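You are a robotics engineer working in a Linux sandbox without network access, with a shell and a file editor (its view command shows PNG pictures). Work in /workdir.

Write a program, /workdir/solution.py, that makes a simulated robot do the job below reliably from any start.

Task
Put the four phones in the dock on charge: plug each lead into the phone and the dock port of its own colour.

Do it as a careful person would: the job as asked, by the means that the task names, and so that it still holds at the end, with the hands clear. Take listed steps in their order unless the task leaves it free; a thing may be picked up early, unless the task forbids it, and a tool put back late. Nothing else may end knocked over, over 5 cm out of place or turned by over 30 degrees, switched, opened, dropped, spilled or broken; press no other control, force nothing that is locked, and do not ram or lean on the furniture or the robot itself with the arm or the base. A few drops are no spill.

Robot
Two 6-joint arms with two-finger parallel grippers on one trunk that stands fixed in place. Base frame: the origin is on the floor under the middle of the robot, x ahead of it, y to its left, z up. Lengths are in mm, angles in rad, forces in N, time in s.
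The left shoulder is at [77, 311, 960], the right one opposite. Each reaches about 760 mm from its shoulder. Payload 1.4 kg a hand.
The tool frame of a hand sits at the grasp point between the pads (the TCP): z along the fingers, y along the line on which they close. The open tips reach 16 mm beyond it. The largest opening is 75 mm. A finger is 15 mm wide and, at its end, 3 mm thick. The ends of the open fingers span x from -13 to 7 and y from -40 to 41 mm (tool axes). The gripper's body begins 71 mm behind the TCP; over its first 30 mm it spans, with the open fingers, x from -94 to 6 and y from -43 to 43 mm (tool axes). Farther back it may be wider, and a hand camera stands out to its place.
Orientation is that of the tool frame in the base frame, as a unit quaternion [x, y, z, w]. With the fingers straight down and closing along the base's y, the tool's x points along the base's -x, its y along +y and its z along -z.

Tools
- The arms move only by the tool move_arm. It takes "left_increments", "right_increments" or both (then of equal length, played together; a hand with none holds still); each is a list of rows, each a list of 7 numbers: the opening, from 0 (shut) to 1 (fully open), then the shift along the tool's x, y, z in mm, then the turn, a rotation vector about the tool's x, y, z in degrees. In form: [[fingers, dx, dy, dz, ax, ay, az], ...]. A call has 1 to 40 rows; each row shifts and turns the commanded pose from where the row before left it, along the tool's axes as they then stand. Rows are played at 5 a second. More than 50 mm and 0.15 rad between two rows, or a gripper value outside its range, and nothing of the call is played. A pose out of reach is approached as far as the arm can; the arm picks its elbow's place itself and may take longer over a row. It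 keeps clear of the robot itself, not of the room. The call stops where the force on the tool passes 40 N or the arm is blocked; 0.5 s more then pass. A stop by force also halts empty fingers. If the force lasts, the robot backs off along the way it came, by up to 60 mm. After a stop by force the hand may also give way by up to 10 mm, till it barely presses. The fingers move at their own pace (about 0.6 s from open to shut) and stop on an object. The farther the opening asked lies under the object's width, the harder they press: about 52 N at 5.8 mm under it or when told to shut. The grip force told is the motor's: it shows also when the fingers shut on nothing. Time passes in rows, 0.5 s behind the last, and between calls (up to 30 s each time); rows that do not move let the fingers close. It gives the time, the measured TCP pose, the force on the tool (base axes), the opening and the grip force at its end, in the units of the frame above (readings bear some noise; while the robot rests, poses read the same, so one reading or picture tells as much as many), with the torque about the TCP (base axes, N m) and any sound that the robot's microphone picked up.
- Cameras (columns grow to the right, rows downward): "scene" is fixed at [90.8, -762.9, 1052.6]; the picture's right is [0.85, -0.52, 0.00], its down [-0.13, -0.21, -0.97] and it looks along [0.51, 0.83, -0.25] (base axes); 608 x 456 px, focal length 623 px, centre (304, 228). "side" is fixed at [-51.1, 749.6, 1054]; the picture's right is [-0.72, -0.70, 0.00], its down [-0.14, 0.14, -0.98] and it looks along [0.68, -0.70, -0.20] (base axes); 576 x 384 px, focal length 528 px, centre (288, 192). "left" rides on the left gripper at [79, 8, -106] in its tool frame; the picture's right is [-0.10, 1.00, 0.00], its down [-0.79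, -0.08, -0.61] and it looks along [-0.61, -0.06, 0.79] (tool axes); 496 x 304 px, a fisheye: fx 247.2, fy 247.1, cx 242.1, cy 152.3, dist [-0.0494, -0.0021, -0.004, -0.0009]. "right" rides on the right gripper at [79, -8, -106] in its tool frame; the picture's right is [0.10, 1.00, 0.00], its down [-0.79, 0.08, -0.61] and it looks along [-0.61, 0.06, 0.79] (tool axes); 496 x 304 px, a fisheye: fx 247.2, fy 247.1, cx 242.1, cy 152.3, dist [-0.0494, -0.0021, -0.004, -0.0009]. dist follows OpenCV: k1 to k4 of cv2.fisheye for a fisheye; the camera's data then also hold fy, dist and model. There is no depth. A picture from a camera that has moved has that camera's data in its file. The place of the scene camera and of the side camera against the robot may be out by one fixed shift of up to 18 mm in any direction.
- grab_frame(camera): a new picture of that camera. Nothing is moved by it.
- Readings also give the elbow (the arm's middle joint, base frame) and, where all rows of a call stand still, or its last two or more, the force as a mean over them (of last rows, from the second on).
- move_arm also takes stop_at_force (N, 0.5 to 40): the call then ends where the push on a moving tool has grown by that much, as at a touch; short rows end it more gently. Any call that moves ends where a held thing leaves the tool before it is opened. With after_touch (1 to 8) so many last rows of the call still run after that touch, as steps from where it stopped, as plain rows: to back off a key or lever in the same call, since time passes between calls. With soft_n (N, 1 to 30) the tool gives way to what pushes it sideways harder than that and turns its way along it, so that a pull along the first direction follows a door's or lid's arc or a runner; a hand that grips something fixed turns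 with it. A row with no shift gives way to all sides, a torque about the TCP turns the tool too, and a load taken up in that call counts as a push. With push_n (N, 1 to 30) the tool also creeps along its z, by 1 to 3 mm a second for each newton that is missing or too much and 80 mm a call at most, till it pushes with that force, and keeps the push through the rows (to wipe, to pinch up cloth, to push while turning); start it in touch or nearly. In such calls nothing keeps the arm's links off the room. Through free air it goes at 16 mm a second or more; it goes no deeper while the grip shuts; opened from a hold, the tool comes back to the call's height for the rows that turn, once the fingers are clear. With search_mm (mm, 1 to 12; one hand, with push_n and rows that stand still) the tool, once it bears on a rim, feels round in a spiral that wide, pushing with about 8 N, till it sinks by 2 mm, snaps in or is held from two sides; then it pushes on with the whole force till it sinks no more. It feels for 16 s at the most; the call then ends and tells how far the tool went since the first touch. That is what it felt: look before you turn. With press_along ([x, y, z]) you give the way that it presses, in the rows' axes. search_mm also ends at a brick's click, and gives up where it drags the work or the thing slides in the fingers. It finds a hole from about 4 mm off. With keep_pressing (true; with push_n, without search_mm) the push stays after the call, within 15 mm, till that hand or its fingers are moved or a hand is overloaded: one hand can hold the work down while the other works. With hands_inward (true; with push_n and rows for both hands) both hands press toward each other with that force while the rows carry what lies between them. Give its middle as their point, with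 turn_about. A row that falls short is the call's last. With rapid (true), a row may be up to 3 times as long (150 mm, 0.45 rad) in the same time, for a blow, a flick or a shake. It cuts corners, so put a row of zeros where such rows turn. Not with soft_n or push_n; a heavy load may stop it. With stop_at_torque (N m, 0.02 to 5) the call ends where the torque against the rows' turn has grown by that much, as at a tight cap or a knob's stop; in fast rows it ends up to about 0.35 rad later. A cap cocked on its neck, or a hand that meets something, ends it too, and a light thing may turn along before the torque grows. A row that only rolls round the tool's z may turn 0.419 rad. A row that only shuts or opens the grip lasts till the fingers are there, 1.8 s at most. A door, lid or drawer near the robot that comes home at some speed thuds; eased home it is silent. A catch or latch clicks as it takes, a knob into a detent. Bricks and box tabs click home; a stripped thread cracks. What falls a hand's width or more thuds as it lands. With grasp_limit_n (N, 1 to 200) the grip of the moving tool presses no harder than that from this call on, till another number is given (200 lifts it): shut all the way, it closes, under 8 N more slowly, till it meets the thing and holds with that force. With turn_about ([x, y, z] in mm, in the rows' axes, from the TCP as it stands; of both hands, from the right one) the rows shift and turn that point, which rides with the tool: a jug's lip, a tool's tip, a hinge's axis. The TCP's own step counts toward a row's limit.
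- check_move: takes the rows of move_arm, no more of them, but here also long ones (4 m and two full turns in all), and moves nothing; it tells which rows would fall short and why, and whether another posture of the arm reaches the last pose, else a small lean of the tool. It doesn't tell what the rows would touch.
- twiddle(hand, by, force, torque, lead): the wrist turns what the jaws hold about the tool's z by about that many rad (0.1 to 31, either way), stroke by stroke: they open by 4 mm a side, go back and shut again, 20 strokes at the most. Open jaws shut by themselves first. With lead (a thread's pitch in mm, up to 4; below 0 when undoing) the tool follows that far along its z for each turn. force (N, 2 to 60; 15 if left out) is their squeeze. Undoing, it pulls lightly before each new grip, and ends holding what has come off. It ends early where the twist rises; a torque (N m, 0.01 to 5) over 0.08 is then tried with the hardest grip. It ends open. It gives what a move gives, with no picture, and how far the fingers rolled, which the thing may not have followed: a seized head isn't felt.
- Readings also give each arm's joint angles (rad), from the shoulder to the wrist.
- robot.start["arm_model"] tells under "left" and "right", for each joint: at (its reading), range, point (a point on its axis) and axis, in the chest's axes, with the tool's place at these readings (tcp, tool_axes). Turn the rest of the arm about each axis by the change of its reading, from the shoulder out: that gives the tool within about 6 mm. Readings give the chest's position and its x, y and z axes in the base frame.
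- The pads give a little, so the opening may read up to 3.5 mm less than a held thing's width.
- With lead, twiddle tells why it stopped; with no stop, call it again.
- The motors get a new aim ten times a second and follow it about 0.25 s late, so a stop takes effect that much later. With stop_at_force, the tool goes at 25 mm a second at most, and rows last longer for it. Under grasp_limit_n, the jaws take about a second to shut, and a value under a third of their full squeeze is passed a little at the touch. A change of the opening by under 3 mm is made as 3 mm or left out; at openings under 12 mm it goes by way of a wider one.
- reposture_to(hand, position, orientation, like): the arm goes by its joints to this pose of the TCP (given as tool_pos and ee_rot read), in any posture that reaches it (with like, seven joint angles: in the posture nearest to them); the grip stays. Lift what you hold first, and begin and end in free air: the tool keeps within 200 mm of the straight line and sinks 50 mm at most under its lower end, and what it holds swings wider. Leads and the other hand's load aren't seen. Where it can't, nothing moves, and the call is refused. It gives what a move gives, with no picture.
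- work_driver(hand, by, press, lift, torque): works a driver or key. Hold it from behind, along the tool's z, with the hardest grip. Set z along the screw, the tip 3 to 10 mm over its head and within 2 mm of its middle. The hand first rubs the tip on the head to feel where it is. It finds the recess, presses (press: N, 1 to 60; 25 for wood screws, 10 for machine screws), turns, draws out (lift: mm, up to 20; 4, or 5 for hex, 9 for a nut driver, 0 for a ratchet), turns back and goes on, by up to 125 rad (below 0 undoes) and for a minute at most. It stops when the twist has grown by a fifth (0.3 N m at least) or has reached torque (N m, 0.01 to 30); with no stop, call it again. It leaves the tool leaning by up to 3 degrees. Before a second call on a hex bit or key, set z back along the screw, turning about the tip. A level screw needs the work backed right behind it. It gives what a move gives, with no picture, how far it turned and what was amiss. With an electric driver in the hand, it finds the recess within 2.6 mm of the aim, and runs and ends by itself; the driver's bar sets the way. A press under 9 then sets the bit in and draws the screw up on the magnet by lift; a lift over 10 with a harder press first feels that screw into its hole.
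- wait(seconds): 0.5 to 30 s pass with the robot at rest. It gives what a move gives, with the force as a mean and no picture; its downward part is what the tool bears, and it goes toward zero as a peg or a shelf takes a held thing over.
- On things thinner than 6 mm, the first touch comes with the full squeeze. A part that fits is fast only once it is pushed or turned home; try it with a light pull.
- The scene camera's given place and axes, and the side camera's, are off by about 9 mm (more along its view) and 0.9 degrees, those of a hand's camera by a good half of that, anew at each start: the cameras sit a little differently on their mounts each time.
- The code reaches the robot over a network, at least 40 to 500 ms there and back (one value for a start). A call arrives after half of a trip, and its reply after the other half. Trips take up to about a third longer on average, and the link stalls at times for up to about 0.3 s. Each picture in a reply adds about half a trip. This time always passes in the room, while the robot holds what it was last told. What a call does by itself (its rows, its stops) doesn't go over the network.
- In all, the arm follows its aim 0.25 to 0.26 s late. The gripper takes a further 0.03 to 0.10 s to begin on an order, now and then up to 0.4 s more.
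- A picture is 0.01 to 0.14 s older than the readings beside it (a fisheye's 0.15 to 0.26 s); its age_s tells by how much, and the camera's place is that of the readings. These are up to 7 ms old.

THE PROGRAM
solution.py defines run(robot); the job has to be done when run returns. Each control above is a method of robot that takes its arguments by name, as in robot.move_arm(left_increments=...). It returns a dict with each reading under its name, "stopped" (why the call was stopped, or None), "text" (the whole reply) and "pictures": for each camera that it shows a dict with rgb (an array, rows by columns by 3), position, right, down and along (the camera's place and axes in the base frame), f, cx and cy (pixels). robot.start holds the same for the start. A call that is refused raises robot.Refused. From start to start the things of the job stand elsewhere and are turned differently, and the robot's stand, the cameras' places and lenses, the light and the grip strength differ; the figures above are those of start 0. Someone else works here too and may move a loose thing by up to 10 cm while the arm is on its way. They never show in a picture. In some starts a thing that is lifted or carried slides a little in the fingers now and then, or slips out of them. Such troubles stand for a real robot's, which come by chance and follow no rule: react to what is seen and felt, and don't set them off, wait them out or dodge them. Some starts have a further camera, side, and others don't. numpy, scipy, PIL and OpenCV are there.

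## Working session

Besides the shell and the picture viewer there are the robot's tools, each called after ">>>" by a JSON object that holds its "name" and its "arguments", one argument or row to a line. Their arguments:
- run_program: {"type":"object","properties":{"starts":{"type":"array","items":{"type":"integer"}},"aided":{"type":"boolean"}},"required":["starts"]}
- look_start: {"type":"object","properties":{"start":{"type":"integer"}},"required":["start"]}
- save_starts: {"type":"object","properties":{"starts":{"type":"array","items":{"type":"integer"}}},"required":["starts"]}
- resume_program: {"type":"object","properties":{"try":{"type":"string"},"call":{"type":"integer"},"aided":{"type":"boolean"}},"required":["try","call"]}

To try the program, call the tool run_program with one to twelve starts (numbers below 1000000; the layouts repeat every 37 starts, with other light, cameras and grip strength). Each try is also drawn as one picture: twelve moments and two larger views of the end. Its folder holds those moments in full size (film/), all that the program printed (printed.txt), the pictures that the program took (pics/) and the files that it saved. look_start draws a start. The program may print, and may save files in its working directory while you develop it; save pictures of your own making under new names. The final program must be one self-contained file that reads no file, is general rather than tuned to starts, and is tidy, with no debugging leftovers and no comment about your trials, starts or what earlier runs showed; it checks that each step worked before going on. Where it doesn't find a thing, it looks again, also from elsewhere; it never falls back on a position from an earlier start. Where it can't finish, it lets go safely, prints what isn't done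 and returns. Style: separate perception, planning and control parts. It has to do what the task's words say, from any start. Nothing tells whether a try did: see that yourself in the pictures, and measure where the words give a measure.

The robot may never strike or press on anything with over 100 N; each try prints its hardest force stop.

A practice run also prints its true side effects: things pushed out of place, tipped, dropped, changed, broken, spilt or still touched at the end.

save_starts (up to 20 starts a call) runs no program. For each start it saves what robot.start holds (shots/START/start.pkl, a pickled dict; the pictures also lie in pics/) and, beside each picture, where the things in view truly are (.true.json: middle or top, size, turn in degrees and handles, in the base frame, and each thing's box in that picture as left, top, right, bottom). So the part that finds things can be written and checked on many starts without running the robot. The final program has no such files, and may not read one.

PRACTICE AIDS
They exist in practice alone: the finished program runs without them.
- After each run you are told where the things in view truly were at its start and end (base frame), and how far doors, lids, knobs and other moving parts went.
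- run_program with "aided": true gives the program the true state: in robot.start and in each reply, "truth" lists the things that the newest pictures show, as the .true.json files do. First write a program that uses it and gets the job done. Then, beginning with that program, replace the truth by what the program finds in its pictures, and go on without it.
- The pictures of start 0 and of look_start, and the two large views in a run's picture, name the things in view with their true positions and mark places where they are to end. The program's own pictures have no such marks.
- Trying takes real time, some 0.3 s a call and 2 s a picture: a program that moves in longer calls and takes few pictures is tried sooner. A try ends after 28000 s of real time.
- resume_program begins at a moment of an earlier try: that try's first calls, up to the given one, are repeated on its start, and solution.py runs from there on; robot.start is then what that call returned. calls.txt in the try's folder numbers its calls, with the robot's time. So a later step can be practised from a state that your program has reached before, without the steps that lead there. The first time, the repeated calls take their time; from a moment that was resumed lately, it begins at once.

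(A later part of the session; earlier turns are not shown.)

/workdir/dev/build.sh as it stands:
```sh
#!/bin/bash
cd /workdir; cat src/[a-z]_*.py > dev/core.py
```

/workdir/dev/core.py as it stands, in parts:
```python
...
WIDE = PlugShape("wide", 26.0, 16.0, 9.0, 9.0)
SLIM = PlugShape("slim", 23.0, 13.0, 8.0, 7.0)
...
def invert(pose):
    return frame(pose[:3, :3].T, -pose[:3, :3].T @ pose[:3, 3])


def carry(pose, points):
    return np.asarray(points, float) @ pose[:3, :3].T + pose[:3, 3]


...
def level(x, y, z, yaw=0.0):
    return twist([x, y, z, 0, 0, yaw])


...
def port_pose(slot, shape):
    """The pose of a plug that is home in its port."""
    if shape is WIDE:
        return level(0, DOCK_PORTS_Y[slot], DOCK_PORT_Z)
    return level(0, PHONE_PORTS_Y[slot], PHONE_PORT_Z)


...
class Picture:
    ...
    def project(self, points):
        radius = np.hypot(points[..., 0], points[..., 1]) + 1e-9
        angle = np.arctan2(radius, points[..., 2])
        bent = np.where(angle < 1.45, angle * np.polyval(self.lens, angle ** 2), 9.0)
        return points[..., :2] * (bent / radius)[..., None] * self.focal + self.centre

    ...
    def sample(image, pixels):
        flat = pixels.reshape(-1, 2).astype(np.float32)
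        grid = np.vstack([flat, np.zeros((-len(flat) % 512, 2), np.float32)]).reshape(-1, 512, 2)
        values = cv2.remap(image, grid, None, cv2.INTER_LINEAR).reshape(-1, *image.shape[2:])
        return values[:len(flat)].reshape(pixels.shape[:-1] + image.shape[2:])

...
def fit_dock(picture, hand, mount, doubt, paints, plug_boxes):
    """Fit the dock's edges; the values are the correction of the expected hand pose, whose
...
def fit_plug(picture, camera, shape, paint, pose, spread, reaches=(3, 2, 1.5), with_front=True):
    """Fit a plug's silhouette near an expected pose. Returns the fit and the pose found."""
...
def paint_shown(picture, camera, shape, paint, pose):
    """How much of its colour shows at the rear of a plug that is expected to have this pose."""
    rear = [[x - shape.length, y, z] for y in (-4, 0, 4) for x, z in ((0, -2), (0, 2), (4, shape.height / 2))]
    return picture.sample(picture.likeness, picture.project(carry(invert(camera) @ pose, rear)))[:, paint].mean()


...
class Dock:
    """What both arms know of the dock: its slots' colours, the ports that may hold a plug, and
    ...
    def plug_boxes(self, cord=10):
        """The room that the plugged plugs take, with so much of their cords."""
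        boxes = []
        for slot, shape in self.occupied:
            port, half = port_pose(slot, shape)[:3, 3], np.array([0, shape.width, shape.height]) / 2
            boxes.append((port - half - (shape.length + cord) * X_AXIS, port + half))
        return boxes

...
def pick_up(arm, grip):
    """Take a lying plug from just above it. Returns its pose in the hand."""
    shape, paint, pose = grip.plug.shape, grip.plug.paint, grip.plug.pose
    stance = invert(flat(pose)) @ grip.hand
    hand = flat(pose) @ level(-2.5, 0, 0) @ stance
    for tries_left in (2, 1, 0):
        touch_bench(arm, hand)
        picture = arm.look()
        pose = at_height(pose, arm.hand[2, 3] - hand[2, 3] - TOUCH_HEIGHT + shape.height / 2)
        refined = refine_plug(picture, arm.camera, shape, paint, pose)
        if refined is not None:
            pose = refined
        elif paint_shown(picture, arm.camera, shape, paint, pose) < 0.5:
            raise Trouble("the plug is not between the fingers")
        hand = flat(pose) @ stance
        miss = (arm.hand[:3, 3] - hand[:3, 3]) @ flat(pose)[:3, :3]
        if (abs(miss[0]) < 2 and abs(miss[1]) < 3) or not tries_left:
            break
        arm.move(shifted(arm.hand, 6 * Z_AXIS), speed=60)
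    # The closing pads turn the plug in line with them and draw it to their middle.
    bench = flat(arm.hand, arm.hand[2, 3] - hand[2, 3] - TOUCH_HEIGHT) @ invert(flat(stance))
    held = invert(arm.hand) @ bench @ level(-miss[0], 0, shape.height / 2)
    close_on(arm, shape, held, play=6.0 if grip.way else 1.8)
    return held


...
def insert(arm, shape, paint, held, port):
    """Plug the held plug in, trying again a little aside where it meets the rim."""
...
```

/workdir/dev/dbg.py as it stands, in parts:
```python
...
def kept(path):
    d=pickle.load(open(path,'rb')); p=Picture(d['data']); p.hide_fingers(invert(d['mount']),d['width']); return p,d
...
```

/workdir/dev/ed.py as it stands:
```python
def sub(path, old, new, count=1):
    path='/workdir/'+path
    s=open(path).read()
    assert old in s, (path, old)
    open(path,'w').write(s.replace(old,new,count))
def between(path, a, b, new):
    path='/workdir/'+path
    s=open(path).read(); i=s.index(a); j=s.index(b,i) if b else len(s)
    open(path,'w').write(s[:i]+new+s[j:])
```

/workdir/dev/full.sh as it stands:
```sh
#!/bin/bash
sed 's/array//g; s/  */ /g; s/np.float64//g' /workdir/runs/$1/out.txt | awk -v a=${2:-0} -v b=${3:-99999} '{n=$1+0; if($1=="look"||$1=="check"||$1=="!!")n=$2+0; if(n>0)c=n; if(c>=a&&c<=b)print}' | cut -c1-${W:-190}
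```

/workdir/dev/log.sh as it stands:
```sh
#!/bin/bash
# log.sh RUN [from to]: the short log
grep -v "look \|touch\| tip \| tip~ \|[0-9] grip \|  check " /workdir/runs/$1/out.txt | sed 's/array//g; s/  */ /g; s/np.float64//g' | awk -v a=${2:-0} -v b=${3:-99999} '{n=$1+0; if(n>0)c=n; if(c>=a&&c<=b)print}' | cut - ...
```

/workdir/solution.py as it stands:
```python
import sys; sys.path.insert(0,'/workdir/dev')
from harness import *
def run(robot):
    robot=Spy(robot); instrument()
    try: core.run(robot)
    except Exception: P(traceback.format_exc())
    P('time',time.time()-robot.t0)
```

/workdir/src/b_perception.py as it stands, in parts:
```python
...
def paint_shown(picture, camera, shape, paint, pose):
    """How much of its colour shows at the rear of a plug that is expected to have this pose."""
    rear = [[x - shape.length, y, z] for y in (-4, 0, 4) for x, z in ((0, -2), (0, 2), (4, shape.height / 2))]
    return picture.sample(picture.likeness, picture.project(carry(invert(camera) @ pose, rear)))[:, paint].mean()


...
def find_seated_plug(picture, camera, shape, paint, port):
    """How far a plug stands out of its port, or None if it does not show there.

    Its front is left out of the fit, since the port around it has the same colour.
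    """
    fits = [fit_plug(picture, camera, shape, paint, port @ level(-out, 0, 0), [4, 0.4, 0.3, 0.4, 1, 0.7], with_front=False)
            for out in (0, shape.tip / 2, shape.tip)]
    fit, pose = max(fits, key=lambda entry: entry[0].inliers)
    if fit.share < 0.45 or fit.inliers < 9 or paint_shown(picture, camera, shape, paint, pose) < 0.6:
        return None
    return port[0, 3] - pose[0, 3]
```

View /workdir/v/a.png

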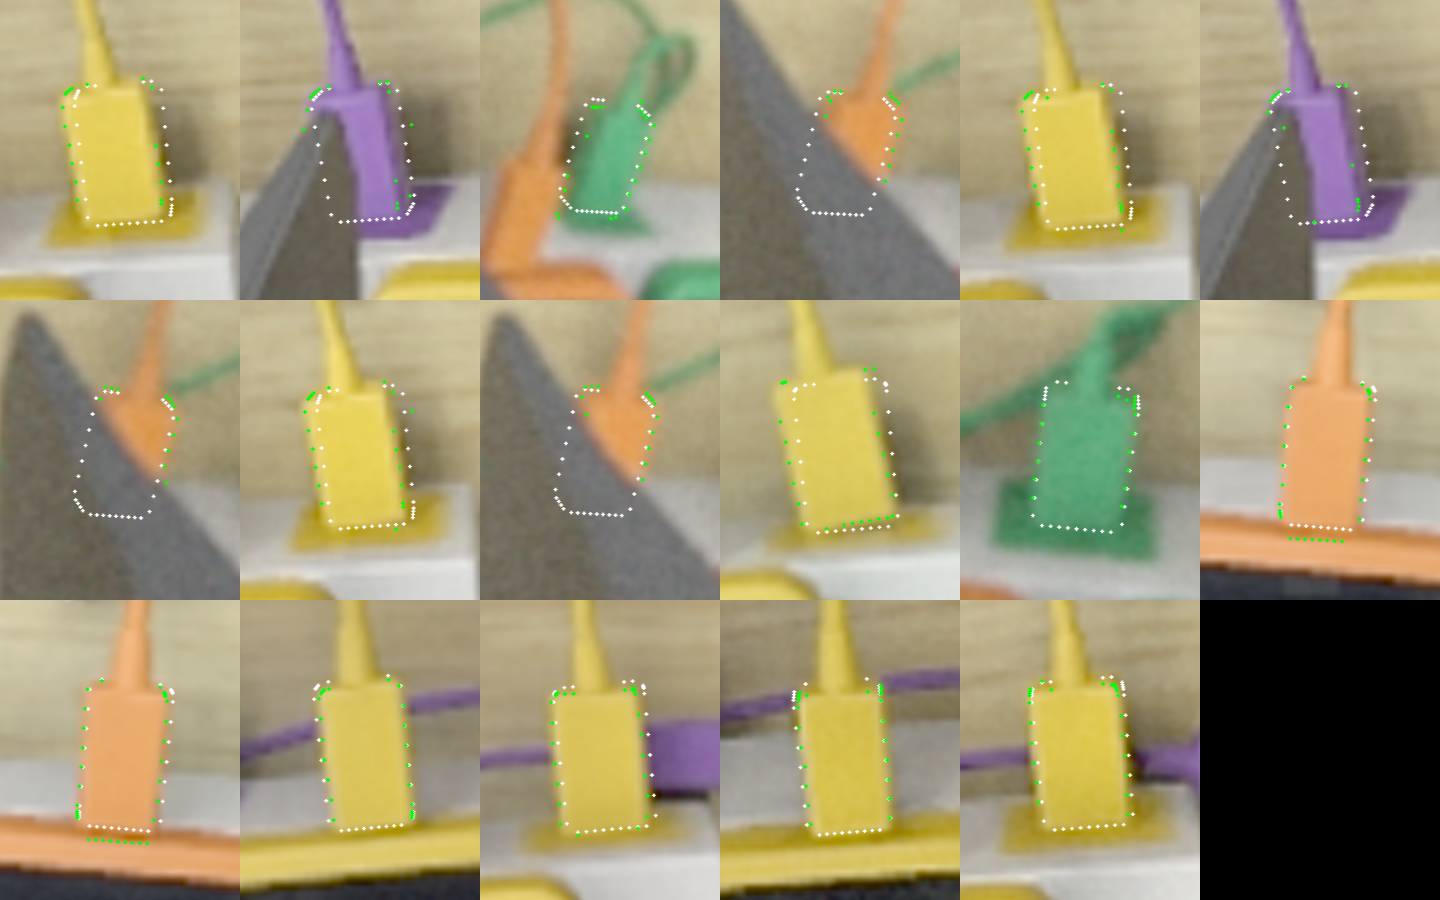

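```bash
cd /workdir/dev; cat > /tmp/t.py <<'EOF'
import sys; sys.path.insert(0,'/workdir/dev')
from dbg import *
for n in (490,675):
    p,d=kept(glob.glob(f'/workdir/runs/023_start29/{n}_*t.pkl')[0]); shape=SLIM; paint=3; port=port_pose(3,SLIM)
    dock=Dock(); dock.occupied={(s,WIDE if h=='wide' else SLIM) for s,h in d['occupied']}
    s=fit_dock(p,d['hand'],d['mount'],d['doubt']+np.diag([.25]*3+[.03]*3),d['paints'],dock.plug_boxes())
    cam=invert(s.pose)
    for out in (0,3.5,7):
        fit,pose=fit_plug(p,cam,shape,paint,port@level(-out,0,0),[4,.4,.3,.4,1,.7],with_front=False)
        print(fit.share,fit.inliers,pose[0,3],paint_shown(p,cam,shape,paint,pose))
    uv=p.project(carry(s.pose@port,[[-20,0,4],[-10,0,4],[-23,4,0]]))
    print(p.sample(p.rgb,uv),p.sample(p.hue,uv),p.sample(p.likeness,uv))
EOF
python /tmp/t.py; sed -n 283,320p core.py
```

```text
0.9444444444444444 17 0.5244704937929114 0.57474804
0.5 9 -3.5254563224544597 0.29685774
0.3888888888888889 7 -7.0498741750222536 0.18753892
[[221.88 120.    50.  ]
 [219.08 116.99  46.99]
 [179.68 119.54  67.54]] [[ 0.6  -0.83]
 [ 0.62 -0.88]
 [ 0.4  -0.56]] [[0.   0.   0.   0.84]
 [0.   0.   0.   0.92]
 [0.   0.   0.   0.08]]
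1.0 18 0.5947808387334987 0.56892073
0.5555555555555556 10 -3.4867254945338146 0.30464703
0.4444444444444444 8 -7.034612417044002 0.17598195
[[218.09 118.24  50.38]
 [214.   113.    44.53]
 [166.63 113.28  62.94]] [[ 0.6  -0.82]
 [ 0.62 -0.89]
 [ 0.38 -0.57]] [[0.   0.   0.   0.81]
 [0.   0.   0.   0.93]
 [0.   0.   0.   0.05]]
def find_edges(picture, pose, outline, reach, masked, on_bench):
    """Search across each point of an outline for its edge, up to reach pixels either way.

    Returns the places found, the directions of search and which of them can be trusted.
    """
    pixels = picture.project(carry(pose, outline.points))
    along = unit(picture.project(carry(pose, outline.points + outline.along)) - pixels)
    across = np.c_[along[:, 1], -along[:, 0]]
    scale = ((picture.project(carry(pose, outline.points + outline.outward)) - pixels) * across).sum(axis=1)
    across *= np.sign(scale)[:, None]
    steps = np.arange(-reach - 3, reach + 3.01, 0.5)
    line = pixels[:, None] + steps[:, None] * across[:, None]
    rgb = sum(picture.sample(picture.rgb, line + 0.8 * k * along[:, None]) for k in (-1, 0, 1)) / 3
    change = 2 * gaussian_filter1d(rgb, 1.2, axis=1, order=1)
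    contrast = np.linalg.norm(change - 0.6 * change.mean(axis=2, keepdims=True), axis=2)
    inner, outer = slice(2, -10), slice(10, -2)
    if DARK in outline.paint:
        light = rgb.max(axis=2)
        fitting = 1.0 * (light[:, outer] > 1.4 * light[:, inner]) * (light[:, inner] < 110)
    else:
        likeness = np.take_along_axis(picture.sample(picture.likeness, line), outline.paint[:, None, None], 2)[..., 0]
        colour = np.linalg.norm(rgb - rgb.mean(axis=2, keepdims=True), axis=2) * likeness
        fitting = np.where((likeness[:, inner] > 0.3) & (colour[:, outer] < 0.6 * colour[:, inner]), 1.0, 0.25 * (reach <= 2))
        if on_bench:
            hue = picture.sample(picture.hue, line)
            gain = ((hue[:, inner] - hue[:, outer]) * unit(HUES[outline.paint, None] - hue[:, outer])).sum(axis=2)
            plain = picture.sample(picture.likeness, line)[:, outer].sum(axis=2) < 0.3
            fitting = np.maximum(fitting, plain * np.clip((gain - 0.06) / 0.25, 0, 1))
    fitting *= (contrast[:, 6:-6] >= contrast[:, 5:-7]) & (contrast[:, 6:-6] > contrast[:, 7:-5])
    score = fitting * contrast[:, 6:-6] * np.exp(-0.5 * (steps[6:-6] / (0.8 * reach)) ** 2)
    rows, best = np.arange(len(pixels)), score.argmax(axis=1) + 6
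    before, peak, after = contrast[rows, best - 1], contrast[rows, best], contrast[rows, best + 1]
    offset = steps[best] + 0.25 * np.clip((before - after) / np.minimum(before - 2 * peak + after, -1e-6), -2, 2)
    seen = np.abs(scale) > 0.25
    if masked:
        seen &= picture.sample(picture.visible, pixels) > 0.99
    return pixels + offset[:, None] * across, across, seen & (score.max(axis=1) > 1.2), seen
```

```bash
cd /workdir/dev; cat > /tmp/e4.py <<'EOF'
import sys; sys.path.insert(0,'/workdir/dev')
from ed import *
sub('src/b_perception.py','''    """How much of its colour shows at the rear of a plug that is expected to have this pose."""
    rear = [[x - shape.length, y, z] for y in (-4, 0, 4) for x, z in ((0, -2), (0, 2), (4, shape.height / 2))]
''','''    """How much of its colour shows on the rear half of a plug that is expected to have this pose."""
    rear = [[x - shape.length, y, shape.height / 2] for x in (1.5, 5, 9) for y in (-3.5, 0, 3.5)]
''')
sub('src/b_perception.py','paint, pose) < 0.6:','paint, pose) < 0.5:')
EOF
python /tmp/e4.py; bash build.sh;  python x4.py 023 | grep -v "None None" | tail -30; cat ../solution.py | head -3
```

```text
023_start1 494 wide green -2.0 -1.9 [-13.0, -83.0, 22.0]
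023_start17 507 slim purple 2.6 -0.0 [-16.0, 41.0, 51.0]
023_start17 510 slim purple 2.5 2.2 [-16.0, 41.0, 51.0]
023_start17 513 slim purple 2.6 2.3 [-16.0, 41.0, 51.0]
023_start17 576 wide orange 5.7 None [-36.0, -149.0, 4.0]
023_start17 726 wide orange 5.9 None [-36.0, -149.0, 4.0]
023_start17 818 slim orange -1.6 0.3 [-16.0, -121.0, 51.0]
023_start17 827 wide orange 0.5 None [-37.0, -149.0, 4.0]
023_start3 679 slim yellow 1.9 None [-16.0, 121.0, 50.0]
023_start32 646 slim yellow -2.1 -1.3 [-14.0, 124.0, 51.0]
023_start32 649 wide yellow -1.1 -1.6 [-14.0, 164.0, 22.0]
023_start5 276 slim yellow -2.5 -2.1 [-12.0, 125.0, 51.0]
023_start5 332 wide yellow -1.2 -1.4 [-15.0, 163.0, 23.0]
slim 83 none 0 [-2.1  -1.   -0.53 -0.21  0.12  0.73  1.03]
wide 64 none 0 [-1.89 -1.01 -0.37  0.04  0.36  0.94  1.37]
import sys; sys.path.insert(0,'/workdir/dev')
from harness import *
def run(robot):
```

>>> {"name": "run_program", "arguments": {
  "starts": [1,29,32,5],
  "aided": true
}}

```text
start 1: the program ran to its end; ended at 811 s after 620 calls; force stops 0; side effects: none; picture: runs/025_start1/film.png
truly, at the start (base frame, mm): yellow lead middle [418.0, 466.0, 722.0]; wide yellow plug middle [506.0, 459.0, 724.0], turned -109.0 degrees; slim yellow plug middle [493.0, 419.0, 724.0], turned -109.0 degrees; purple lead middle [523.0, 345.0, 722.0]; wide purple plug middle [611.0, 342.0, 724.0], turned -106.0 degrees; slim purple plug middle [600.0, 301.0, 724.0], turned -106.0 degrees; green lead middle [495.0, -143.0, 722.0]; wide green plug middle [581.0, -158.0, 724.0], turned -114.0 degrees; slim green plug middle [565.0, -197.0, 724.0], turned -114.0 degrees; orange lead middle [439.0, -253.0, 722.0]; wide orange plug middle [520.0, -287.0,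 724.0], turned -127.0 degrees; slim orange plug middle [495.0, -321.0, 724.0], turned -127.0 degrees; yellow phone middle [536.0, 197.0, 771.0], turned -87.0 degrees; purple phone middle [540.0, 115.0, 771.0], turned -87.0 degrees; green phone middle [543.0, 33.0, 771.0], turned -87.0 degrees; charging dock middle [545.0, 74.0, 749.0], turned -87.0 degrees
truly, at the end (base frame, mm): yellow lead middle [369.0, 214.0, 743.0]; wide yellow plug middle [452.0, 238.0, 742.0], turned -89.0 degrees; slim yellow plug middle [453.0, 197.0, 771.0], turned -89.0 degrees; purple lead middle [370.0, 137.0, 742.0]; wide purple plug middle [454.0, 156.0, 742.0], turned -89.0 degrees; slim purple plug middle [454.0, 115.0, 771.0], turned -89.0 degrees; green lead middle [434.0, 7.0, 742.0]; wide green plug middle [457.0, -8.0, 742.0], turned -90.0 degrees; slim green plug middle [457.0, 33.0, 771.0], turned -89.0 degrees; orange lead middle [379.0, -78.0, 747.0]; wide orange plug middle [459.0, -90.0, 742.0], turned -89.0 degrees; slim orange plug middle [458.0, -51.0, 771.0], turned -88.0 degrees; yellow phone middle [535.0, 199.0, 771.0], turned -89.0 degrees; orange phone middle [540.0, -48.0, 771.0], turned -88.0 degrees; curing lamp key middle [695.0, 340.0, 784.0], slid to -0.0 (shut 0.0, open 2.0); ultraviolet curing lamp middle [695.0, 380.0, 752.0], turned -90.0 degrees
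truly, parts that move: curing lamp key slides from 0 (shut) to 2 (open) mm: -0 at the start, -0 to -0 on the way, -0 at the end

start 29: the program ran to its end; ended at 2707 s after 2433 calls; force stops 6, the hardest at 55 N; side effects: none; picture: runs/025_start29/film.png
truly, at the start (base frame, mm): yellow lead middle [379.0, 390.0, 722.0]; wide yellow plug middle [466.0, 406.0, 724.0], turned -94.0 degrees; slim yellow plug middle [463.0, 364.0, 724.0], turned -94.0 degrees; purple lead middle [432.0, 286.0, 722.0]; wide purple plug middle [516.0, 313.0, 724.0], turned -86.0 degrees; slim purple plug middle [519.0, 271.0, 724.0], turned -86.0 degrees; green lead middle [351.0, -195.0, 722.0]; wide green plug middle [436.0, -171.0, 724.0], turned -88.0 degrees; slim green plug middle [438.0, -213.0, 724.0], turned -88.0 degrees; orange lead middle [309.0, -321.0, 722.0]; wide orange plug middle [389.0, -286.0, 724.0], turned -80.0 degrees; slim orange plug middle [397.0, -327.0, 724.0], turned -80.0 degrees; orange phone middle [410.0, -70.0, 771.0], turned -93.0 degrees; green phone middle [414.0, 11.0, 771.0], turned -93.0 degrees; purple phone middle [418.0, 93.0, 771.0], turned -93.0 degrees; charging dock middle [419.0, 52.0, 748.0], turned -93.0 degrees
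truly, at the end (base frame, mm): yellow lead middle [258.0, 205.0, 743.0]; wide yellow plug middle [342.0, 221.0, 742.0], turned -93.0 degrees; slim yellow plug middle [341.0, 180.0, 771.0], turned -93.0 degrees; purple lead middle [253.0, 122.0, 743.0]; wide purple plug middle [338.0, 139.0, 742.0], turned -93.0 degrees; slim purple plug middle [336.0, 98.0, 771.0], turned -93.0 degrees; green lead middle [301.0, -271.0, 724.0]; wide green plug middle [279.0, -179.0, 724.0], turned -6.0 degrees; slim green plug middle [396.0, -219.0, 724.0], turned -54.0 degrees; orange lead middle [246.0, -99.0, 735.0]; wide orange plug middle [262.0, -198.0, 724.0], turned -167.0 degrees; slim orange plug middle [328.0, -67.0, 771.0], turned -93.0 degrees; orange phone middle [410.0, -71.0, 771.0], turned -93.0 degrees; yellow phone middle [423.0, 176.0, 771.0], turned -93.0 degrees; curing lamp key middle [595.0, 340.0, 784.0], slid to -0.0 (shut 0.0, open 2.0); ultraviolet curing lamp middle [595.0, 380.0, 752.0], turned -90.0 degrees
truly, parts that move: curing lamp key slides from 0 (shut) to 2 (open) mm: -0 at the start, -0 to -0 on the way, -0 at the end
Setback: the left arm was held up.
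Setback: the right arm was held up.
Setback: the right arm was held up.
Setback: the right arm was held up.
Setback: the right arm was held up.
Setback: the right arm was held up.
Not done: the wide plug of the green lead is not in its port.
Not done: the slim plug of the green lead is not in its port.
Not done: the wide plug of the orange lead is not in its port.

start 32: the program ran to its end; ended at 994 s after 730 calls; force stops 0; side effects: none; picture: runs/025_start32/film.png
truly, at the start (base frame, mm): yellow lead middle [511.0, 428.0, 722.0]; wide yellow plug middle [596.0, 408.0, 724.0], turned -117.0 degrees; slim yellow plug middle [578.0, 370.0, 724.0], turned -117.0 degrees; purple lead middle [507.0, 308.0, 722.0]; wide purple plug middle [593.0, 328.0, 724.0], turned -91.0 degrees; slim purple plug middle [593.0, 286.0, 724.0], turned -91.0 degrees; green lead middle [440.0, -205.0, 722.0]; wide green plug middle [526.0, -183.0, 724.0], turned -89.0 degrees; slim green plug middle [526.0, -225.0, 724.0], turned -89.0 degrees; orange lead middle [491.0, -275.0, 722.0]; wide orange plug middle [578.0, -260.0, 724.0], turned -94.0 degrees; slim orange plug middle [575.0, -302.0, 724.0], turned -94.0 degrees; ultraviolet curing lamp plug middle [690.0, 608.0, 805.0], turned 0.0 degrees; ultraviolet curing lamp cord middle [686.0, 534.0, 732.0]
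truly, at the end (base frame, mm): yellow lead middle [338.0, 199.0, 742.0]; wide yellow plug middle [419.0, 225.0, 742.0], turned -85.0 degrees; slim yellow plug middle [423.0, 185.0, 771.0], turned -84.0 degrees; purple lead middle [346.0, 115.0, 742.0]; wide purple plug middle [428.0, 143.0, 742.0], turned -84.0 degrees; slim purple plug middle [431.0, 103.0, 771.0], turned -84.0 degrees; green lead middle [362.0, -10.0, 746.0]; wide green plug middle [444.0, -20.0, 742.0], turned -85.0 degrees; slim green plug middle [440.0, 20.0, 771.0], turned -84.0 degrees; orange lead middle [371.0, -96.0, 746.0]; wide orange plug middle [452.0, -102.0, 742.0], turned -84.0 degrees; slim orange plug middle [448.0, -61.0, 771.0], turned -84.0 degrees; orange phone middle [530.0, -53.0, 771.0], turned -84.0 degrees; yellow phone middle [505.0, 193.0, 771.0], turned -85.0 degrees; microfibre cloth middle [696.0, -277.0, 723.0], its own corners [[765.0, -344.0, 723.0], [761.0, -214.0, 725.0], [631.0, -213.0, 723.0], [635.0, -342.0, 723.0]], 100% lying open; curing lamp key middle [695.0, 340.0, 784.0], slid to -0.0 (shut 0.0, open 2.0)
truly, parts that move: curing lamp key slides from 0 (shut) to 2 (open) mm: -0 at the start, -0 to -0 on the way, -0 at the end
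Setback: the cord is not where it was.
Setback: the grip closed to 0.0 mm on the slim plug.

start 5: the program ran to its end; ended at 992 s after 658 calls; force stops 1, the hardest at 40 N; side effects: none; picture: runs/025_start5/film.png
truly, at the start (base frame, mm): yellow lead middle [327.0, 364.0, 722.0]; wide yellow plug middle [392.0, 424.0, 724.0], turned -61.0 degrees; slim yellow plug middle [413.0, 387.0, 724.0], turned -61.0 degrees; purple lead middle [479.0, 288.0, 722.0]; wide purple plug middle [565.0, 308.0, 724.0], turned -91.0 degrees; slim purple plug middle [564.0, 266.0, 724.0], turned -91.0 degrees; green lead middle [543.0, -187.0, 723.0]; wide green plug middle [622.0, -152.0, 724.0], turned -77.0 degrees; slim green plug middle [632.0, -193.0, 724.0], turned -77.0 degrees; orange lead middle [464.0, -200.0, 722.0]; wide orange plug middle [550.0, -178.0, 724.0], turned -90.0 degrees; slim orange plug middle [550.0, -220.0, 724.0], turned -89.0 degrees; yellow phone middle [490.0, 177.0, 771.0], turned -91.0 degrees; purple phone middle [487.0, 95.0, 771.0], turned -91.0 degrees; charging dock middle [490.0, 54.0, 748.0], turned -91.0 degrees; green phone middle [485.0, 13.0, 771.0], turned -91.0 degrees
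truly, at the end (base frame, mm): yellow lead middle [325.0, 201.0, 743.0]; wide yellow plug middle [409.0, 220.0, 742.0], turned -92.0 degrees; slim yellow plug middle [408.0, 180.0, 771.0], turned -91.0 degrees; purple lead middle [323.0, 122.0, 741.0]; wide purple plug middle [407.0, 138.0, 742.0], turned -92.0 degrees; slim purple plug middle [406.0, 96.0, 771.0], turned -91.0 degrees; green lead middle [325.0, -14.0, 744.0]; wide green plug middle [403.0, -26.0, 742.0], turned -92.0 degrees; slim green plug middle [404.0, 14.0, 771.0], turned -91.0 degrees; orange lead middle [321.0, -90.0, 747.0]; wide orange plug middle [401.0, -108.0, 742.0], turned -92.0 degrees; slim orange plug middle [402.0, -68.0, 771.0], turned -91.0 degrees; yellow phone middle [491.0, 178.0, 771.0], turned -91.0 degrees; orange phone middle [484.0, -70.0, 771.0], turned -91.0 degrees; curing lamp key middle [645.0, 340.0, 784.0], slid to -0.0 (shut 0.0, open 2.0); ultraviolet curing lamp middle [645.0, 380.0, 752.0], turned -90.0 degrees
truly, parts that move: curing lamp key slides from 0 (shut) to 2 (open) mm: -0 at the start, -0 to -0 on the way, -0 at the end; new phone battery pull tab turns from -9 (shut) to 180 (open) degrees: -9 at the start, -9 to -9 on the way, -9 at the end
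```

```bash
cd /workdir/dev; W=150 ./log.sh 025_start29 0 800 | grep -v "seated\|in hand\|frozen\|heard" | head -110
```

```text
20 located left [342.7 59.3 717.7 -2.4 0.1 0.3 0.4 0.6 1.1 -0.1] [ 4.3 -5.4 -2.7]
40 located right [340.6 52.6 720.4 -3.4 -0.1 0.2 0.2 1.5 0.3 -2.1] [-4.4 -3.6 4.9]
74 room 30
 !! 79 stopped in row 13 (left hand): the force on the tool passed its limit at 40 N (the readings are from after the stop); the commanded pose is now
79 TROUBLE in push_dock_back the left arm was held up
-- recover
== connect 1 t 34
 91 plugs purple [('wide', ([167., 260., 4., 5.]), 0.83), ('slim', ([172., 218., 4., 1.]), 0.63)]
 91 plan grip slim fussy None
 93 plan shift slim fussy [160. 218. 0. 1. -6. 0.] 22.0 [190. 233. -0. 1. -6. 0.]
 95 plugs purple [('wide', ([170., 259., 5., 7.]), 0.99), ('slim', ([176., 217., 3., 5.]), 0.71)]
114 picked slim w 12.0 [ 0.5 -0.8 -0.5] (0.73, 0.79)
 116 carry [([174., 217., 22.]), ([174., 250., 22.]), ([-36., 250., 22.]), ([-36., 41., 22.]), ([-21., 41., 22.]), ([-21., 41., 33.])]
125 hold [ 67.1 -167.1 50.6 0.2 -9.8 -0.7] [ 1. 0.5 23.9]
 131 lined up [-1.6 0.2 -0. -0.1 -0. 0.3] (264, 0.94) [-1.9 1.1 0.8] (([-21., 41., 50.]), 0, 90)
 141 pushed True [ 0.1 -0.6 6.4] (([-13., 42., 51.]), 0, 90)
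 156 plugs purple [('wide', ([-30., 224., 5., 53.]), 0.99)]
 161 plugs purple [('wide', ([-25., 227., 4., 51.]), 0.63)]
 164 plan grip wide fussy None
 166 plan shift wide fussy [-39. 210. 0. 51. -18. 0.] 25.0 [-54. 210. -0. 51. -18. 0.]
 168 plugs purple [('wide', ([-24., 229., 3., 51.]), 0.76)]
 171 plan grip wide fussy None
 173 plan shift wide fussy [-37. 212. 0. 51. -18. 0.] 25.0 [-52. 212. -0. 51. -18. 0.]
188 picked wide w 15.1 [ 1.1 -0.9 -0.2] (0.51, 0.83)
195 put down [-52.3 211.8 -0. 51.3 -18. 0. ]
 200 plugs purple [('wide', ([-39., 231., 5., 57.]), 0.99)]
 205 plugs purple [('wide', ([-35., 234., 4., 56.]), 0.68)]
229 picked wide w 14.7 [ 0.9 -1. 0.1] (0.91, 0.91)
 232 carry [([-38., 229., 22.]), ([-18., 123., 22.]), ([-18., 123., 22.])]
240 hold [ 68. -86. 49.2 -0.1 -9.4 -1. ] [ 0.7 0.9 24. ]
 246 lined up [-1.6 -0.2 -0.4 0. -0.3 -0.1] (174, 0.95) [ 0.5 -1.6 -0.6] (([-23., 82., 21.]), 0, 92)
 258 pushed True [-2.9 1. 7.5] (([-13., 83., 22.]), 0, 90)
== connect 0 t 151
 273 plugs yellow [('wide', ([114., 352., 4., -2.]), 0.76), ('slim', ([111., 309., 4., -7.]), 0.71)]
 277 plugs yellow [('wide', ([115., 351., 2., -4.]), 0.77), ('slim', ([113., 307., 1., -10.]), 0.83)]
288 picked slim w 11.8 [ 1. -0.9 -0.4] (0.79, 0.79)
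 291 carry [([113., 308., 22.]), ([113., 308., 22.]), ([-21., 250., 22.]), ([-21., 123., 22.]), ([-21., 123., 22.]), ([-21., 123., 33.])]
299 hold [ 67.2 -86.2 47.9 -0.1 -9.5 -0.8] [-1.3 -0.5 27.2]
 308 lined up [-1.5 0.3 0.2 -0. 0.1 0.2] (206, 0.93) [-1.9 0.5 1.1] (([-22., 123., 51.]), 0, 89)
 320 pushed True [-3. 2.3 9.2] (([-14., 124., 51.]), 0, 89)
 335 plugs yellow [('wide', ([ 4., 292., 4., 40.]), 0.92)]
 339 plugs yellow [('wide', ([ 6., 291., 3., 38.]), 0.91)]
348 picked wide w 14.9 [-0.9 -0.9 -0.3] (0.74, 0.74)
 351 carry [([ 6., 290., 22.]), ([ 6., 290., 22.]), ([-23., 250., 22.]), ([-23., 205., 22.]), ([-23., 205., 22.]), ([-23., 205., 22.])]
358 hold [67.3 -4.7 47.1 0.4 -9.8 -1.3] [-2.1 -0.6 25.2]
 365 lined up [-1.6 0.5 -0.2 0.2 0.3 -0.1] (111, 0.96) [-1.1 0.3 -1. ] (([-27., 165., 22.]), 0, 91)
 391 pushed True [-1.2 0.2 0.4] (([-15., 165., 22.]), 0, 91)
== connect 2 t 256
 408 plugs green [('wide', ([ 114., -220., 4., 7.]), 0.95), ('slim', ([ 118., -262., 4., 7.]), 0.98)]
 411 plan grip wide fussy None
 413 plan shift wide fussy [ 92. -223. 2. 4. -18. 9.] 25.0 [ 62. -238. 2. 4. -18. 9.]
 415 plugs green [('wide', ([ 115., -218., 3., 6.]), 0.8), ('slim', ([ 119., -261., 2., 5.]), 0.91)]
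 415 plan grip wide fussy None
 417 plan shift wide fussy [ 93. -221. 2. 4. -18. 9.] 25.0 [ 78. -236. 2. 4. -18. 9.]
423 picked wide w 15.1 [ 1.9 -1. -0.1] (0.69, 0.74)
430 put down [ 78.1 -235.9 2.4 3.6 -17.8 9.5]
 435 plugs green [('wide', ([ 101., -234., 4., 6.]), 0.98), ('slim', ([ 118., -262., 4., 7.]), 0.99)]
 438 plan grip wide fussy None
 440 plan shift wide fussy [ 79. -237. 0. 6. -18. 0.] 25.0 [ 64. -237. -0. 6. -18. 0.]
 442 plugs green [('wide', ([ 101., -234., 4., 6.]), 0.94), ('slim', ([ 120., -262., 3., 5.]), 0.76)]
 445 plan grip wide fussy None
 447 plan shift wide fussy [ 79. -236. 0. 6. -18. 0.] 25.0 [ 64. -236. 0. 6. -18. 0.]
455 picked wide w 14.9 [ 1.3 -1.1 0.2] (0.89, 0.89)
464 put down [ 63.6 -236. 0. 5.5 -18. 0. ]
 469 plugs green [('wide', ([ 89., -233., 4., 8.]), 0.99), ('slim', ([ 117., -262., 4., 10.]), 0.98)]
 472 plan grip wide None
 474 plan shift wide [ 67. -236. 0. 8. -18. 0.] 25.0 [ 52. -236. 0. 8. -18. 0.]
 476 plugs green [('wide', ([ 88., -233., 4., 6.]), 0.94), ('slim', ([ 116., -263., 3., 8.]), 0.68)]
 479 plan grip wide None
 481 plan shift wide [ 67. -235. 0. 6. -18. 0.] 25.0 [ 52. -235. -0. 6. -18. 0.]
489 picked wide w 14.9 [ 0.6 -1.1 0.3] (0.94, 0.94)
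498 put down [ 51.6 -235.5 -0. 6.4 -18. 0. ]
 503 plugs green [('wide', ([ 80., -228., 4., 15.]), 0.99), ('slim', ([ 116., -262., 4., 13.]), 0.99)]
 506 plan grip wide None
 508 plan shift wide [ 59. -234. 0. 15. -18. 0.] 25.0 [ 44. -234. -0. 15. -18. 0.]
 510 plugs green [('wide', ([ 80., -228., 3., 14.]), 0.91), ('slim', ([ 115., -263., 3., 11.]), 0.77)]
 513 plan grip wide None
 515 plan shift wide [ 58. -234. 0. 14. -18. 0.] 25.0 [ 43. -234. -0. 14. -18. -0.]
530 picked wide w 14.9 [ 0.6 -1. -0.1] (0.83, 0.83)
538 put down [ 43.5 -233.6 -0. 14. -18. -0. ]
 543 plugs green [('wide', ([ 70., -221., 4., 25.]), 0.99), ('slim', ([ 115., -262., 4., 16.]), 0.99)]
 546 plan grip wide None
 548 plan shift wide [ 50. -231. 0. 25. -18. 0.] 25.0 [ 35. -231. -0. 25. -18. 0.]
 550 plugs green [('wide', ([ 69., -221., 4., 24.]), 0.91), ('slim', ([ 114., -262., 3., 16.]), 0.77)]
 553 plan grip wide None
 555 plan shift wide [ 49. -230. 0. 24. -18. -0.] 25.0 [ 34. -230. -0. 24. -18. 0.]
571 picked wide w 14.9 [-0.4 -0.9 -0.2] (0.83, 0.83)
580 put down [ 34. -230.2 -0. 24.4 -18. 0. ]
 585 plugs green [('wide', ([ 57., -215., 5., 35.]), 1.0), ('slim', ([ 114., -261., 4., 19.]), 0.95)]
 588 plan grip wide None
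 590 plan shift wide [ 39. -228. 0. 35. -18. 0.] 25.0 [ 24. -228. -0. 35. -18. 0.]
 592 plugs green [('wide', ([ 56., -215., 4., 35.]), 0.95), ('slim', ([ 113., -262., 3., 19.]), 0.78)]
 595 plan grip wide None
 597 plan shift wide [ 38. -227. 0. 35. -18. 0.] 25.0 [ 23. -227. -0. 35. -18. -0.]
604 picked wide w 14.9 [ 2. -0.9 -0.3] (0.86, 0.86)
612 put down [ 23.4 -227.2 -0. 34.9 -18. -0. ]
 617 plugs green [('wide', ([ 46., -209., 4., 43.]), 0.99), ('slim', ([ 113., -261., 4., 20.]), 0.95)]
 620 plan grip wide None
 622 plan shift wide [ 30. -224. 0. 43. -18. 0.] 25.0 [ 15. -224. -0. 43. -18. 0.]
 624 plugs green [('wide', ([ 45., -209., 4., 43.]), 0.95), ('slim', ([ 112., -261., 3., 21.]), 0.77)]
 627 plan grip wide None
 629 plan shift wide [ 29. -224. 0. 43. -18. -0.] 25.0 [ 14. -224. -0. 43. -18. -0.]
636 picked wide w 14.9 [ 1.4 -1. -0.1] (0.91, 0.91)
644 put down [ 14.5 -224. -0. 43.2 -18. -0. ]
 649 plugs green [('wide', ([ 32., -204., 4., 51.]), 0.99), ('slim', ([ 113., -261., 4., 21.]), 0.98)]
 652 plan grip wide None
 654 plan shift wide [ 19. -221. 0. 51. -18. 0.] 25.0 [ 4. -221. 0. 51. -18. 0.]
 656 plugs green [('wide', ([ 31., -203., 4., 52.]), 0.95), ('slim', ([ 113., -260., 4., 23.]), 0.76)]
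 659 plan grip wide None
 661 plan shift wide [ 18. -220. 0. 52. -30. 0.] 25.0 [ 3. -220. -0. 52. -30. 0.]
```

```bash
cd /workdir/dev; W=220 ./full.sh 025_start29 40 90; W=200 ./full.sh 025_start29 436 440; sed -n '/^7[4-9]\|^8[0-2]/p' ../runs/025_start29/calls.txt | cut -c1-220 | head; ls ../runs/025_start29 | head -5
```

```text
40 located right [340.6 52.6 720.4 -3.4 -0.1 0.2 0.2 1.5 0.3 -2.1] [-4.4 -3.6 4.9]
 check 44 left hand would fall short: row 2 (row 2: the arm would meet the robot's body; short by 57.0 mm and 0.0 rad; no clear posture reaches the last pose from here; i
 check 45 left hand would fall short: row 2 (row 2: the arm would meet the robot's body; short by 52.0 mm and 0.0 rad; no clear posture reaches the last pose from here; i
 check 46 left hand would fall short: row 2 (row 2: the arm would meet the robot's body; short by 58.0 mm and 0.0 rad; no clear posture reaches the last pose from here; i
 check 47 right hand would fall short: row 2 (row 2: the arm would meet the robot's body; short by 55.0 mm and 0.0 rad; no clear posture reaches the last pose from here; 
 check 48 right hand would fall short: row 2 (row 2: the arm would meet the robot's body; short by 59.0 mm and 0.0 rad; no clear posture reaches the last pose from here; 
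 check 49 right hand would fall short: row 2 (row 2: the arm would meet the robot's body; short by 58.0 mm and 0.0 rad; no clear posture reaches the last pose from here; 
 check 50 right hand would fall short: row 2 (row 2: the arm would meet the robot's body; short by 59.0 mm and 0.0 rad; no clear posture reaches the last pose from here; 
 check 54 left hand would fall short: row 2 (row 2: the arm would meet the robot's body; short by 54.0 mm and 0.0 rad; no clear posture reaches the last pose from here; i
 check 55 right hand would fall short: row 2 (row 2: the arm would meet the robot's body; short by 51.0 mm and 0.0 rad; no clear posture reaches the last pose from here; 
 check 56 right hand would fall short: row 2 (row 2: the arm would meet the robot's body; short by 56.0 mm and 0.0 rad; no clear posture reaches the last pose from here; 
 check 57 right hand would fall short: row 2 (row 2: the arm would meet the robot's body; short by 54.0 mm and 0.0 rad; no clear posture reaches the last pose from here; 
 check 58 right hand would fall short: row 2 (row 2: the arm would meet the robot's body; short by 58.0 mm and 0.0 rad; no clear posture reaches the last pose from here; 
 check 64 right hand would fall short: row 2 (row 2: the arm would meet the robot's body; short by 52.0 mm and 0.0 rad; no clear posture reaches the last pose from here; 
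 check 66 right hand would fall short: row 2 (row 2: the arm would meet the robot's body; short by 54.0 mm and 0.0 rad; no clear posture reaches the last pose from here; 
74 room 30
 !! 79 stopped in row 13 (left hand): the force on the tool passed its limit at 40 N (the readings are from after the stop); the commanded pose is now the measured one []
79 TROUBLE in push_dock_back the left arm was held up
-- recover
== connect 1 t 34
frozen job088 at call 88
 check 436 right hand would fall short: row 5 (row 5: the arm would meet the robot's body; short by 53.0 mm and 0.0 rad; no clear posture reaches the last pose from here; 
 check 437 right hand would fall short: row 5 (row 5: the arm would meet the robot's body; short by 41.0 mm and 0.0 rad; no clear posture reaches the last pose from here; 
 check 438 right hand would fall short: row 5 (row 5: the arm would meet the robot's body; short by 33.0 mm and 0.0 rad; no clear posture reaches the last pose from here; 
 438 plan grip wide fussy None
 440 plan shift wide fussy [ 79. -237. 0. 6. -18. 0.] 25.0 [ 64. -237. -0. 6. -18. 0.]
74 57.5 s check_move
75 57.6 s check_move
76 61.7 s move_arm
77 61.8 s grab_frame
78 64.9 s move_arm
79 68.1 s move_arm
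80 68.2 s check_move
81 70.5 s move_arm
82 70.6 s check_move
740 810.1 s grab_frame
011_left.pkl
014_left.pkl
017_left.pkl
020_left.pkl
031_right.pkl
```

```bash
cd /workdir/dev; W=160 ./log.sh 025_start32 | grep -v "in hand\|frozen\|heard\|carry" | sed 's/seated \(.*\) \[.*\] {.*/seated \1/' | head -110
```

```text
20 located left [447.2 57.4 714.6 5.2 0.1 0.6 0.2 -1. -1.8 1.9] [0.4 4.3 8.8]
40 located right [464.8 57.6 711.6 5.2 0.2 0.3 0.3 -3.8 2.1 0.1] [ 4.5 -10.5 2.5]
50 room 0
== connect 1 t 26
 53 plugs purple [('wide', ([184., 248., 4., -7.]), 0.99), ('slim', ([180., 205., 4., -10.]), 0.66)]
 53 plan grip slim fussy None
 55 plan shift slim fussy [168. 207. 2. -8. -18. -9.] 22.0 [138. 237. 2. -8. -18. -9.]
 57 plugs purple [('wide', ([190., 241., 5., -5.]), 0.8), ('slim', ([185., 198., 2., -6.]), 0.53)]
 57 plan grip slim fussy None
 59 plan shift slim fussy [173. 199. 0. -6. -18. 0.] 22.0 [143. 244. -0. -6. -18. -0.]
76 picked slim w 11.8 [ 0.5 -0.9 -0.3] (0.67, 0.76)
86 put down [143.5 244. -0. -6.2 -18. -0. ]
 91 plugs purple [('wide', ([188., 248., 5., -19.]), 0.76)]
 94 plugs purple [('slim', ([181., 247., 4., -25.]), 0.65)]
 97 plugs purple [('slim', ([182., 248., 4., -15.]), 0.75)]
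 100 plugs purple []
 103 plugs purple [('slim', ([178., 247., 4., -29.]), 0.77)]
 106 plugs purple []
 109 plugs purple [('wide', ([180., 247., 4., -20.]), 0.82)]
 112 plugs purple [('wide', ([180., 247., 4., -22.]), 0.97), ('slim', ([153., 232., 4., -98.]), 0.68)]
 112 plan grip slim fussy None
 112 plan shift slim fussy None
 114 plan pull slim fussy [159. 278. 0. -98. -18. 0.] 16.0 [135. 326. 0. -98. -18. 0.]
116 TROUBLE in pinch_cord the cord is not where it was
-- recover
 128 plugs purple [('wide', ([188., 247., 5., -19.]), 0.73)]
 131 plugs purple [('slim', ([181., 247., 4., -25.]), 0.65)]
 134 plugs purple [('wide', ([187., 244., 4., -24.]), 0.76)]
 137 plugs purple []
 140 plugs purple [('slim', ([177., 247., 4., -29.]), 0.74)]
 143 plugs purple []
 146 plugs purple [('wide', ([180., 248., 4., -20.]), 0.84), ('slim', ([ 151., 234., 4., -118.]), 0.56)]
 146 plan grip slim None
 148 plan shift slim [ 160. 251. 0. -118. -6. 0.] 22.0 [125. 250. 0. -55. -6. -0.]
 150 plugs purple [('wide', ([179., 248., 5., -22.]), 0.86)]
 150 plan grip slim None
 152 plan shift slim [ 160. 251. 0. -118. -6. 0.] 22.0 [125. 250. 0. -55. -6. -0.]
170 TROUBLE in close_on the grip closed to 0.0 mm on the slim plug
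-- recover
 182 plugs purple [('wide', ([184., 250., 4., -22.]), 0.98), ('slim', ([162., 238., 4., -11.]), 1.0)]
 185 plan shift slim [143. 241. 0. -11. -18. 0.] 22.0 [128. 241. 0. -11. -18. 0.]
 187 plugs purple [('slim', ([161., 236., 4., -11.]), 0.88), ('wide', ([184., 248., 4., -22.]), 0.96)]
 190 plan shift slim [142. 239. 0. -11. -18. 0.] 22.0 [127. 239. 0. -11. -18. 0.]
199 picked slim w 11.8 [ 1.9 -1. -0. ] (0.76, 0.76)
209 put down [127.4 239.4 0. -10.8 -18. 0. ]
 214 plugs purple [('wide', ([180., 252., 4., -24.]), 0.98), ('slim', ([149., 235., 4., -13.]), 1.0)]
 217 plugs purple [('slim', ([149., 232., 3., -13.]), 0.73)]
227 picked slim w 11.8 [ 0.5 -0.9 -0.2] (0.91, 0.91)
237 hold [ 64.2 -165.9 48.1 17.2 -20.6 -0.6] [-2.5 -1.7 26.1]
 243 lined up [-2.8 0.4 0.2 0.1 0.3 0.1] (263, 0.95) [-2.3 1.3 -0.1] (([-22., 42., 51.]), 0, 90)
 256 pushed True [-0.5 -1.3 5. ] (([-13., 41., 51.]), 0, 90)
268 seated slim purple -0.3
 271 plugs purple [('wide', ([-41., 233., 4., 58.]), 0.99)]
 274 plugs purple [('wide', ([-37., 237., 4., 57.]), 0.69)]
290 picked wide w 14.8 [-0.7 -1. -0. ] (0.97, 1.0)
299 hold [ 66. -87.1 46.8 25.1 -20.5 -0.8] [-3. -1.8 26.4]
 312 lined up [-2.1 0.5 -0.2 0.1 -0. 0.2] (164, 0.94) [-0.1 0.4 -0.1] (([-24., 83., 21.]), 0, 90)
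 326 pushed True [-4.1 2.2 6.1] (([-13., 82., 22.]), 0, 90)
338 seated wide purple 0.3
== connect 0 t 210
 341 plugs yellow [('wide', ([192., 321., 4., -29.]), 0.7)]
 344 plugs yellow [('wide', ([194., 323., 3., -29.]), 0.76), ('slim', ([172., 288., 3., -26.]), 0.77)]
 347 plugs yellow [('slim', ([172., 284., 2., -33.]), 0.88), ('wide', ([195., 320., 2., -32.]), 0.82)]
356 picked slim w 11.8 [ 0.3 -1.1 0.2] (0.7, 0.82)
366 hold [ 63.5 -85.9 46.7 25.1 -20.2 -0.5] [-2.3 -0.8 26.8]
 374 lined up [-1.5 -0.1 0.5 0.1 0.4 -0.1] (194, 0.89) [-1.8 -0.5 0.5] (([-20., 123., 51.]), 0, 90)
 386 pushed True [ 0.1 -2.1 3.7] (([-12., 125., 51.]), 0, 90)
398 seated slim yellow -0.5
 401 plugs yellow [('wide', ([ -5., 299., 4., 46.]), 0.82)]
 404 plugs yellow [('wide', ([ -4., 299., 4., 43.]), 0.98)]
411 picked wide w 14.8 [-0.4 -1.1 0.2] (0.83, 0.83)
419 hold [ 45.6 -4.6 45.6 32.3 -33.9 -0.6] [-2.8 -1.9 25.4]
 427 lined up [-3. 0.5 -0.5 -0. -0. -0.2] (90, 0.88) [-0.1 -0.3 -1.6] (([-25., 166., 22.]), 0, 90)
 447 pushed True [-2.4 0.9 3.1] (([-13., 165., 22.]), 0, 90)
459 seated wide yellow 0.1
== connect 2 t 323
 464 plugs green [('wide', ([ 66., -250., 3., -2.]), 0.83), ('slim', ([ 62., -292., 3., -5.]), 0.95)]
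 467 plugs green [('wide', ([ 68., -254., 3., -5.]), 0.89), ('slim', ([ 64., -296., 3., -6.]), 0.72)]
475 picked wide w 14.8 [-0.2 -1.1 0.2] (1.0, 1.0)
485 hold [65.9 83.7 49.9 0.2 -9.3 0. ] [ 0.8 -0.5 24.7]
 504 lined up [-2. 0.5 -0.2 -0. 0.1 0.3] (84, 0.88) [ 0.8 -0.2 0.2] (([-27., -81., 22.]), 0, 90)
 516 pushed True [-2.9 -1.8 3.5] (([-14., -81., 22.]), 0, 90)
528 seated wide green 0.1
 531 plugs green [('slim', ([ -32., -266., 4., -51.]), 0.84)]
 534 plugs green [('slim', ([ -29., -268., 3., -50.]), 0.95)]
543 picked slim w 11.8 [-0.7 -1.1 0.2] (1.0, 1.0)
551 hold [ 68.3 163.2 50.1 -0.3 -9.6 0.1] [-1.8 0. 26.5]
 558 lined up [-2.5 0.2 -0.4 0. 0.4 -0. ] (160, 0.89) [-2.2 -1.9 0.6] (([-24., -40., 50.]), 0, 90)
 570 pushed True [-0.5 -0.1 3.2] (([-14., -40., 51.]), 0, 90)
582 seated slim green -0.3
== connect 3 t 425
 585 plugs orange [('wide', ([ 109., -335., 4., -12.]), 0.91), ('slim', ([ 101., -376., 4., -16.]), 0.74)]
 588 plugs orange [('wide', ([ 113., -337., 2., -10.]), 0.86), ('slim', ([ 105., -379., 2., -11.]), 0.81)]
596 picked wide w 14.8 [-1.9 -1. 0.1] (0.86, 0.86)
605 hold [ 65.2 2.5 48.6 -32.3 -20.8 0.3] [-0.6 0.6 26.2]
 613 lined up [-1. 0.1 -0.5 0.2 0.3 -0.2] (58, 0.95) [-2.3 -0.7 1.3] (([ -25., -164., 21.]), 0, 90)
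 625 pushed True [-2.7 -1.4 8. ] (([ -15., -164., 22.]), 0, 90)
637 seated wide orange -0.3
 640 plugs orange []
 643 plugs orange [('slim', ([ 7., -341., 4., -39.]), 0.92)]
 646 plugs orange [('slim', ([ 8., -342., 3., -39.]), 0.96)]
654 picked slim w 11.8 [ 0.9 -1.1 0.2] (0.88, 0.88)
662 hold [65.2 83.2 46.6 -0.1 -9.1 0.3] [-1.9 0.8 28.6]
 674 lined up [-2.1 -0.1 -0.2 0.2 0.1 -0.1] (105, 0.86) [-1.2 -1.2 0.5] (([ -23., -123., 51.]), 0, 91)
 688 pushed True [ 0.5 -0.1 3.1] (([ -14., -123., 51.]), 0, 91)
700 seated slim orange -0.2
705 seated slim yellow -0.3
708 seated wide yellow -0.2
711 seated slim purple 0.1
714 seated wide purple 0.5
```

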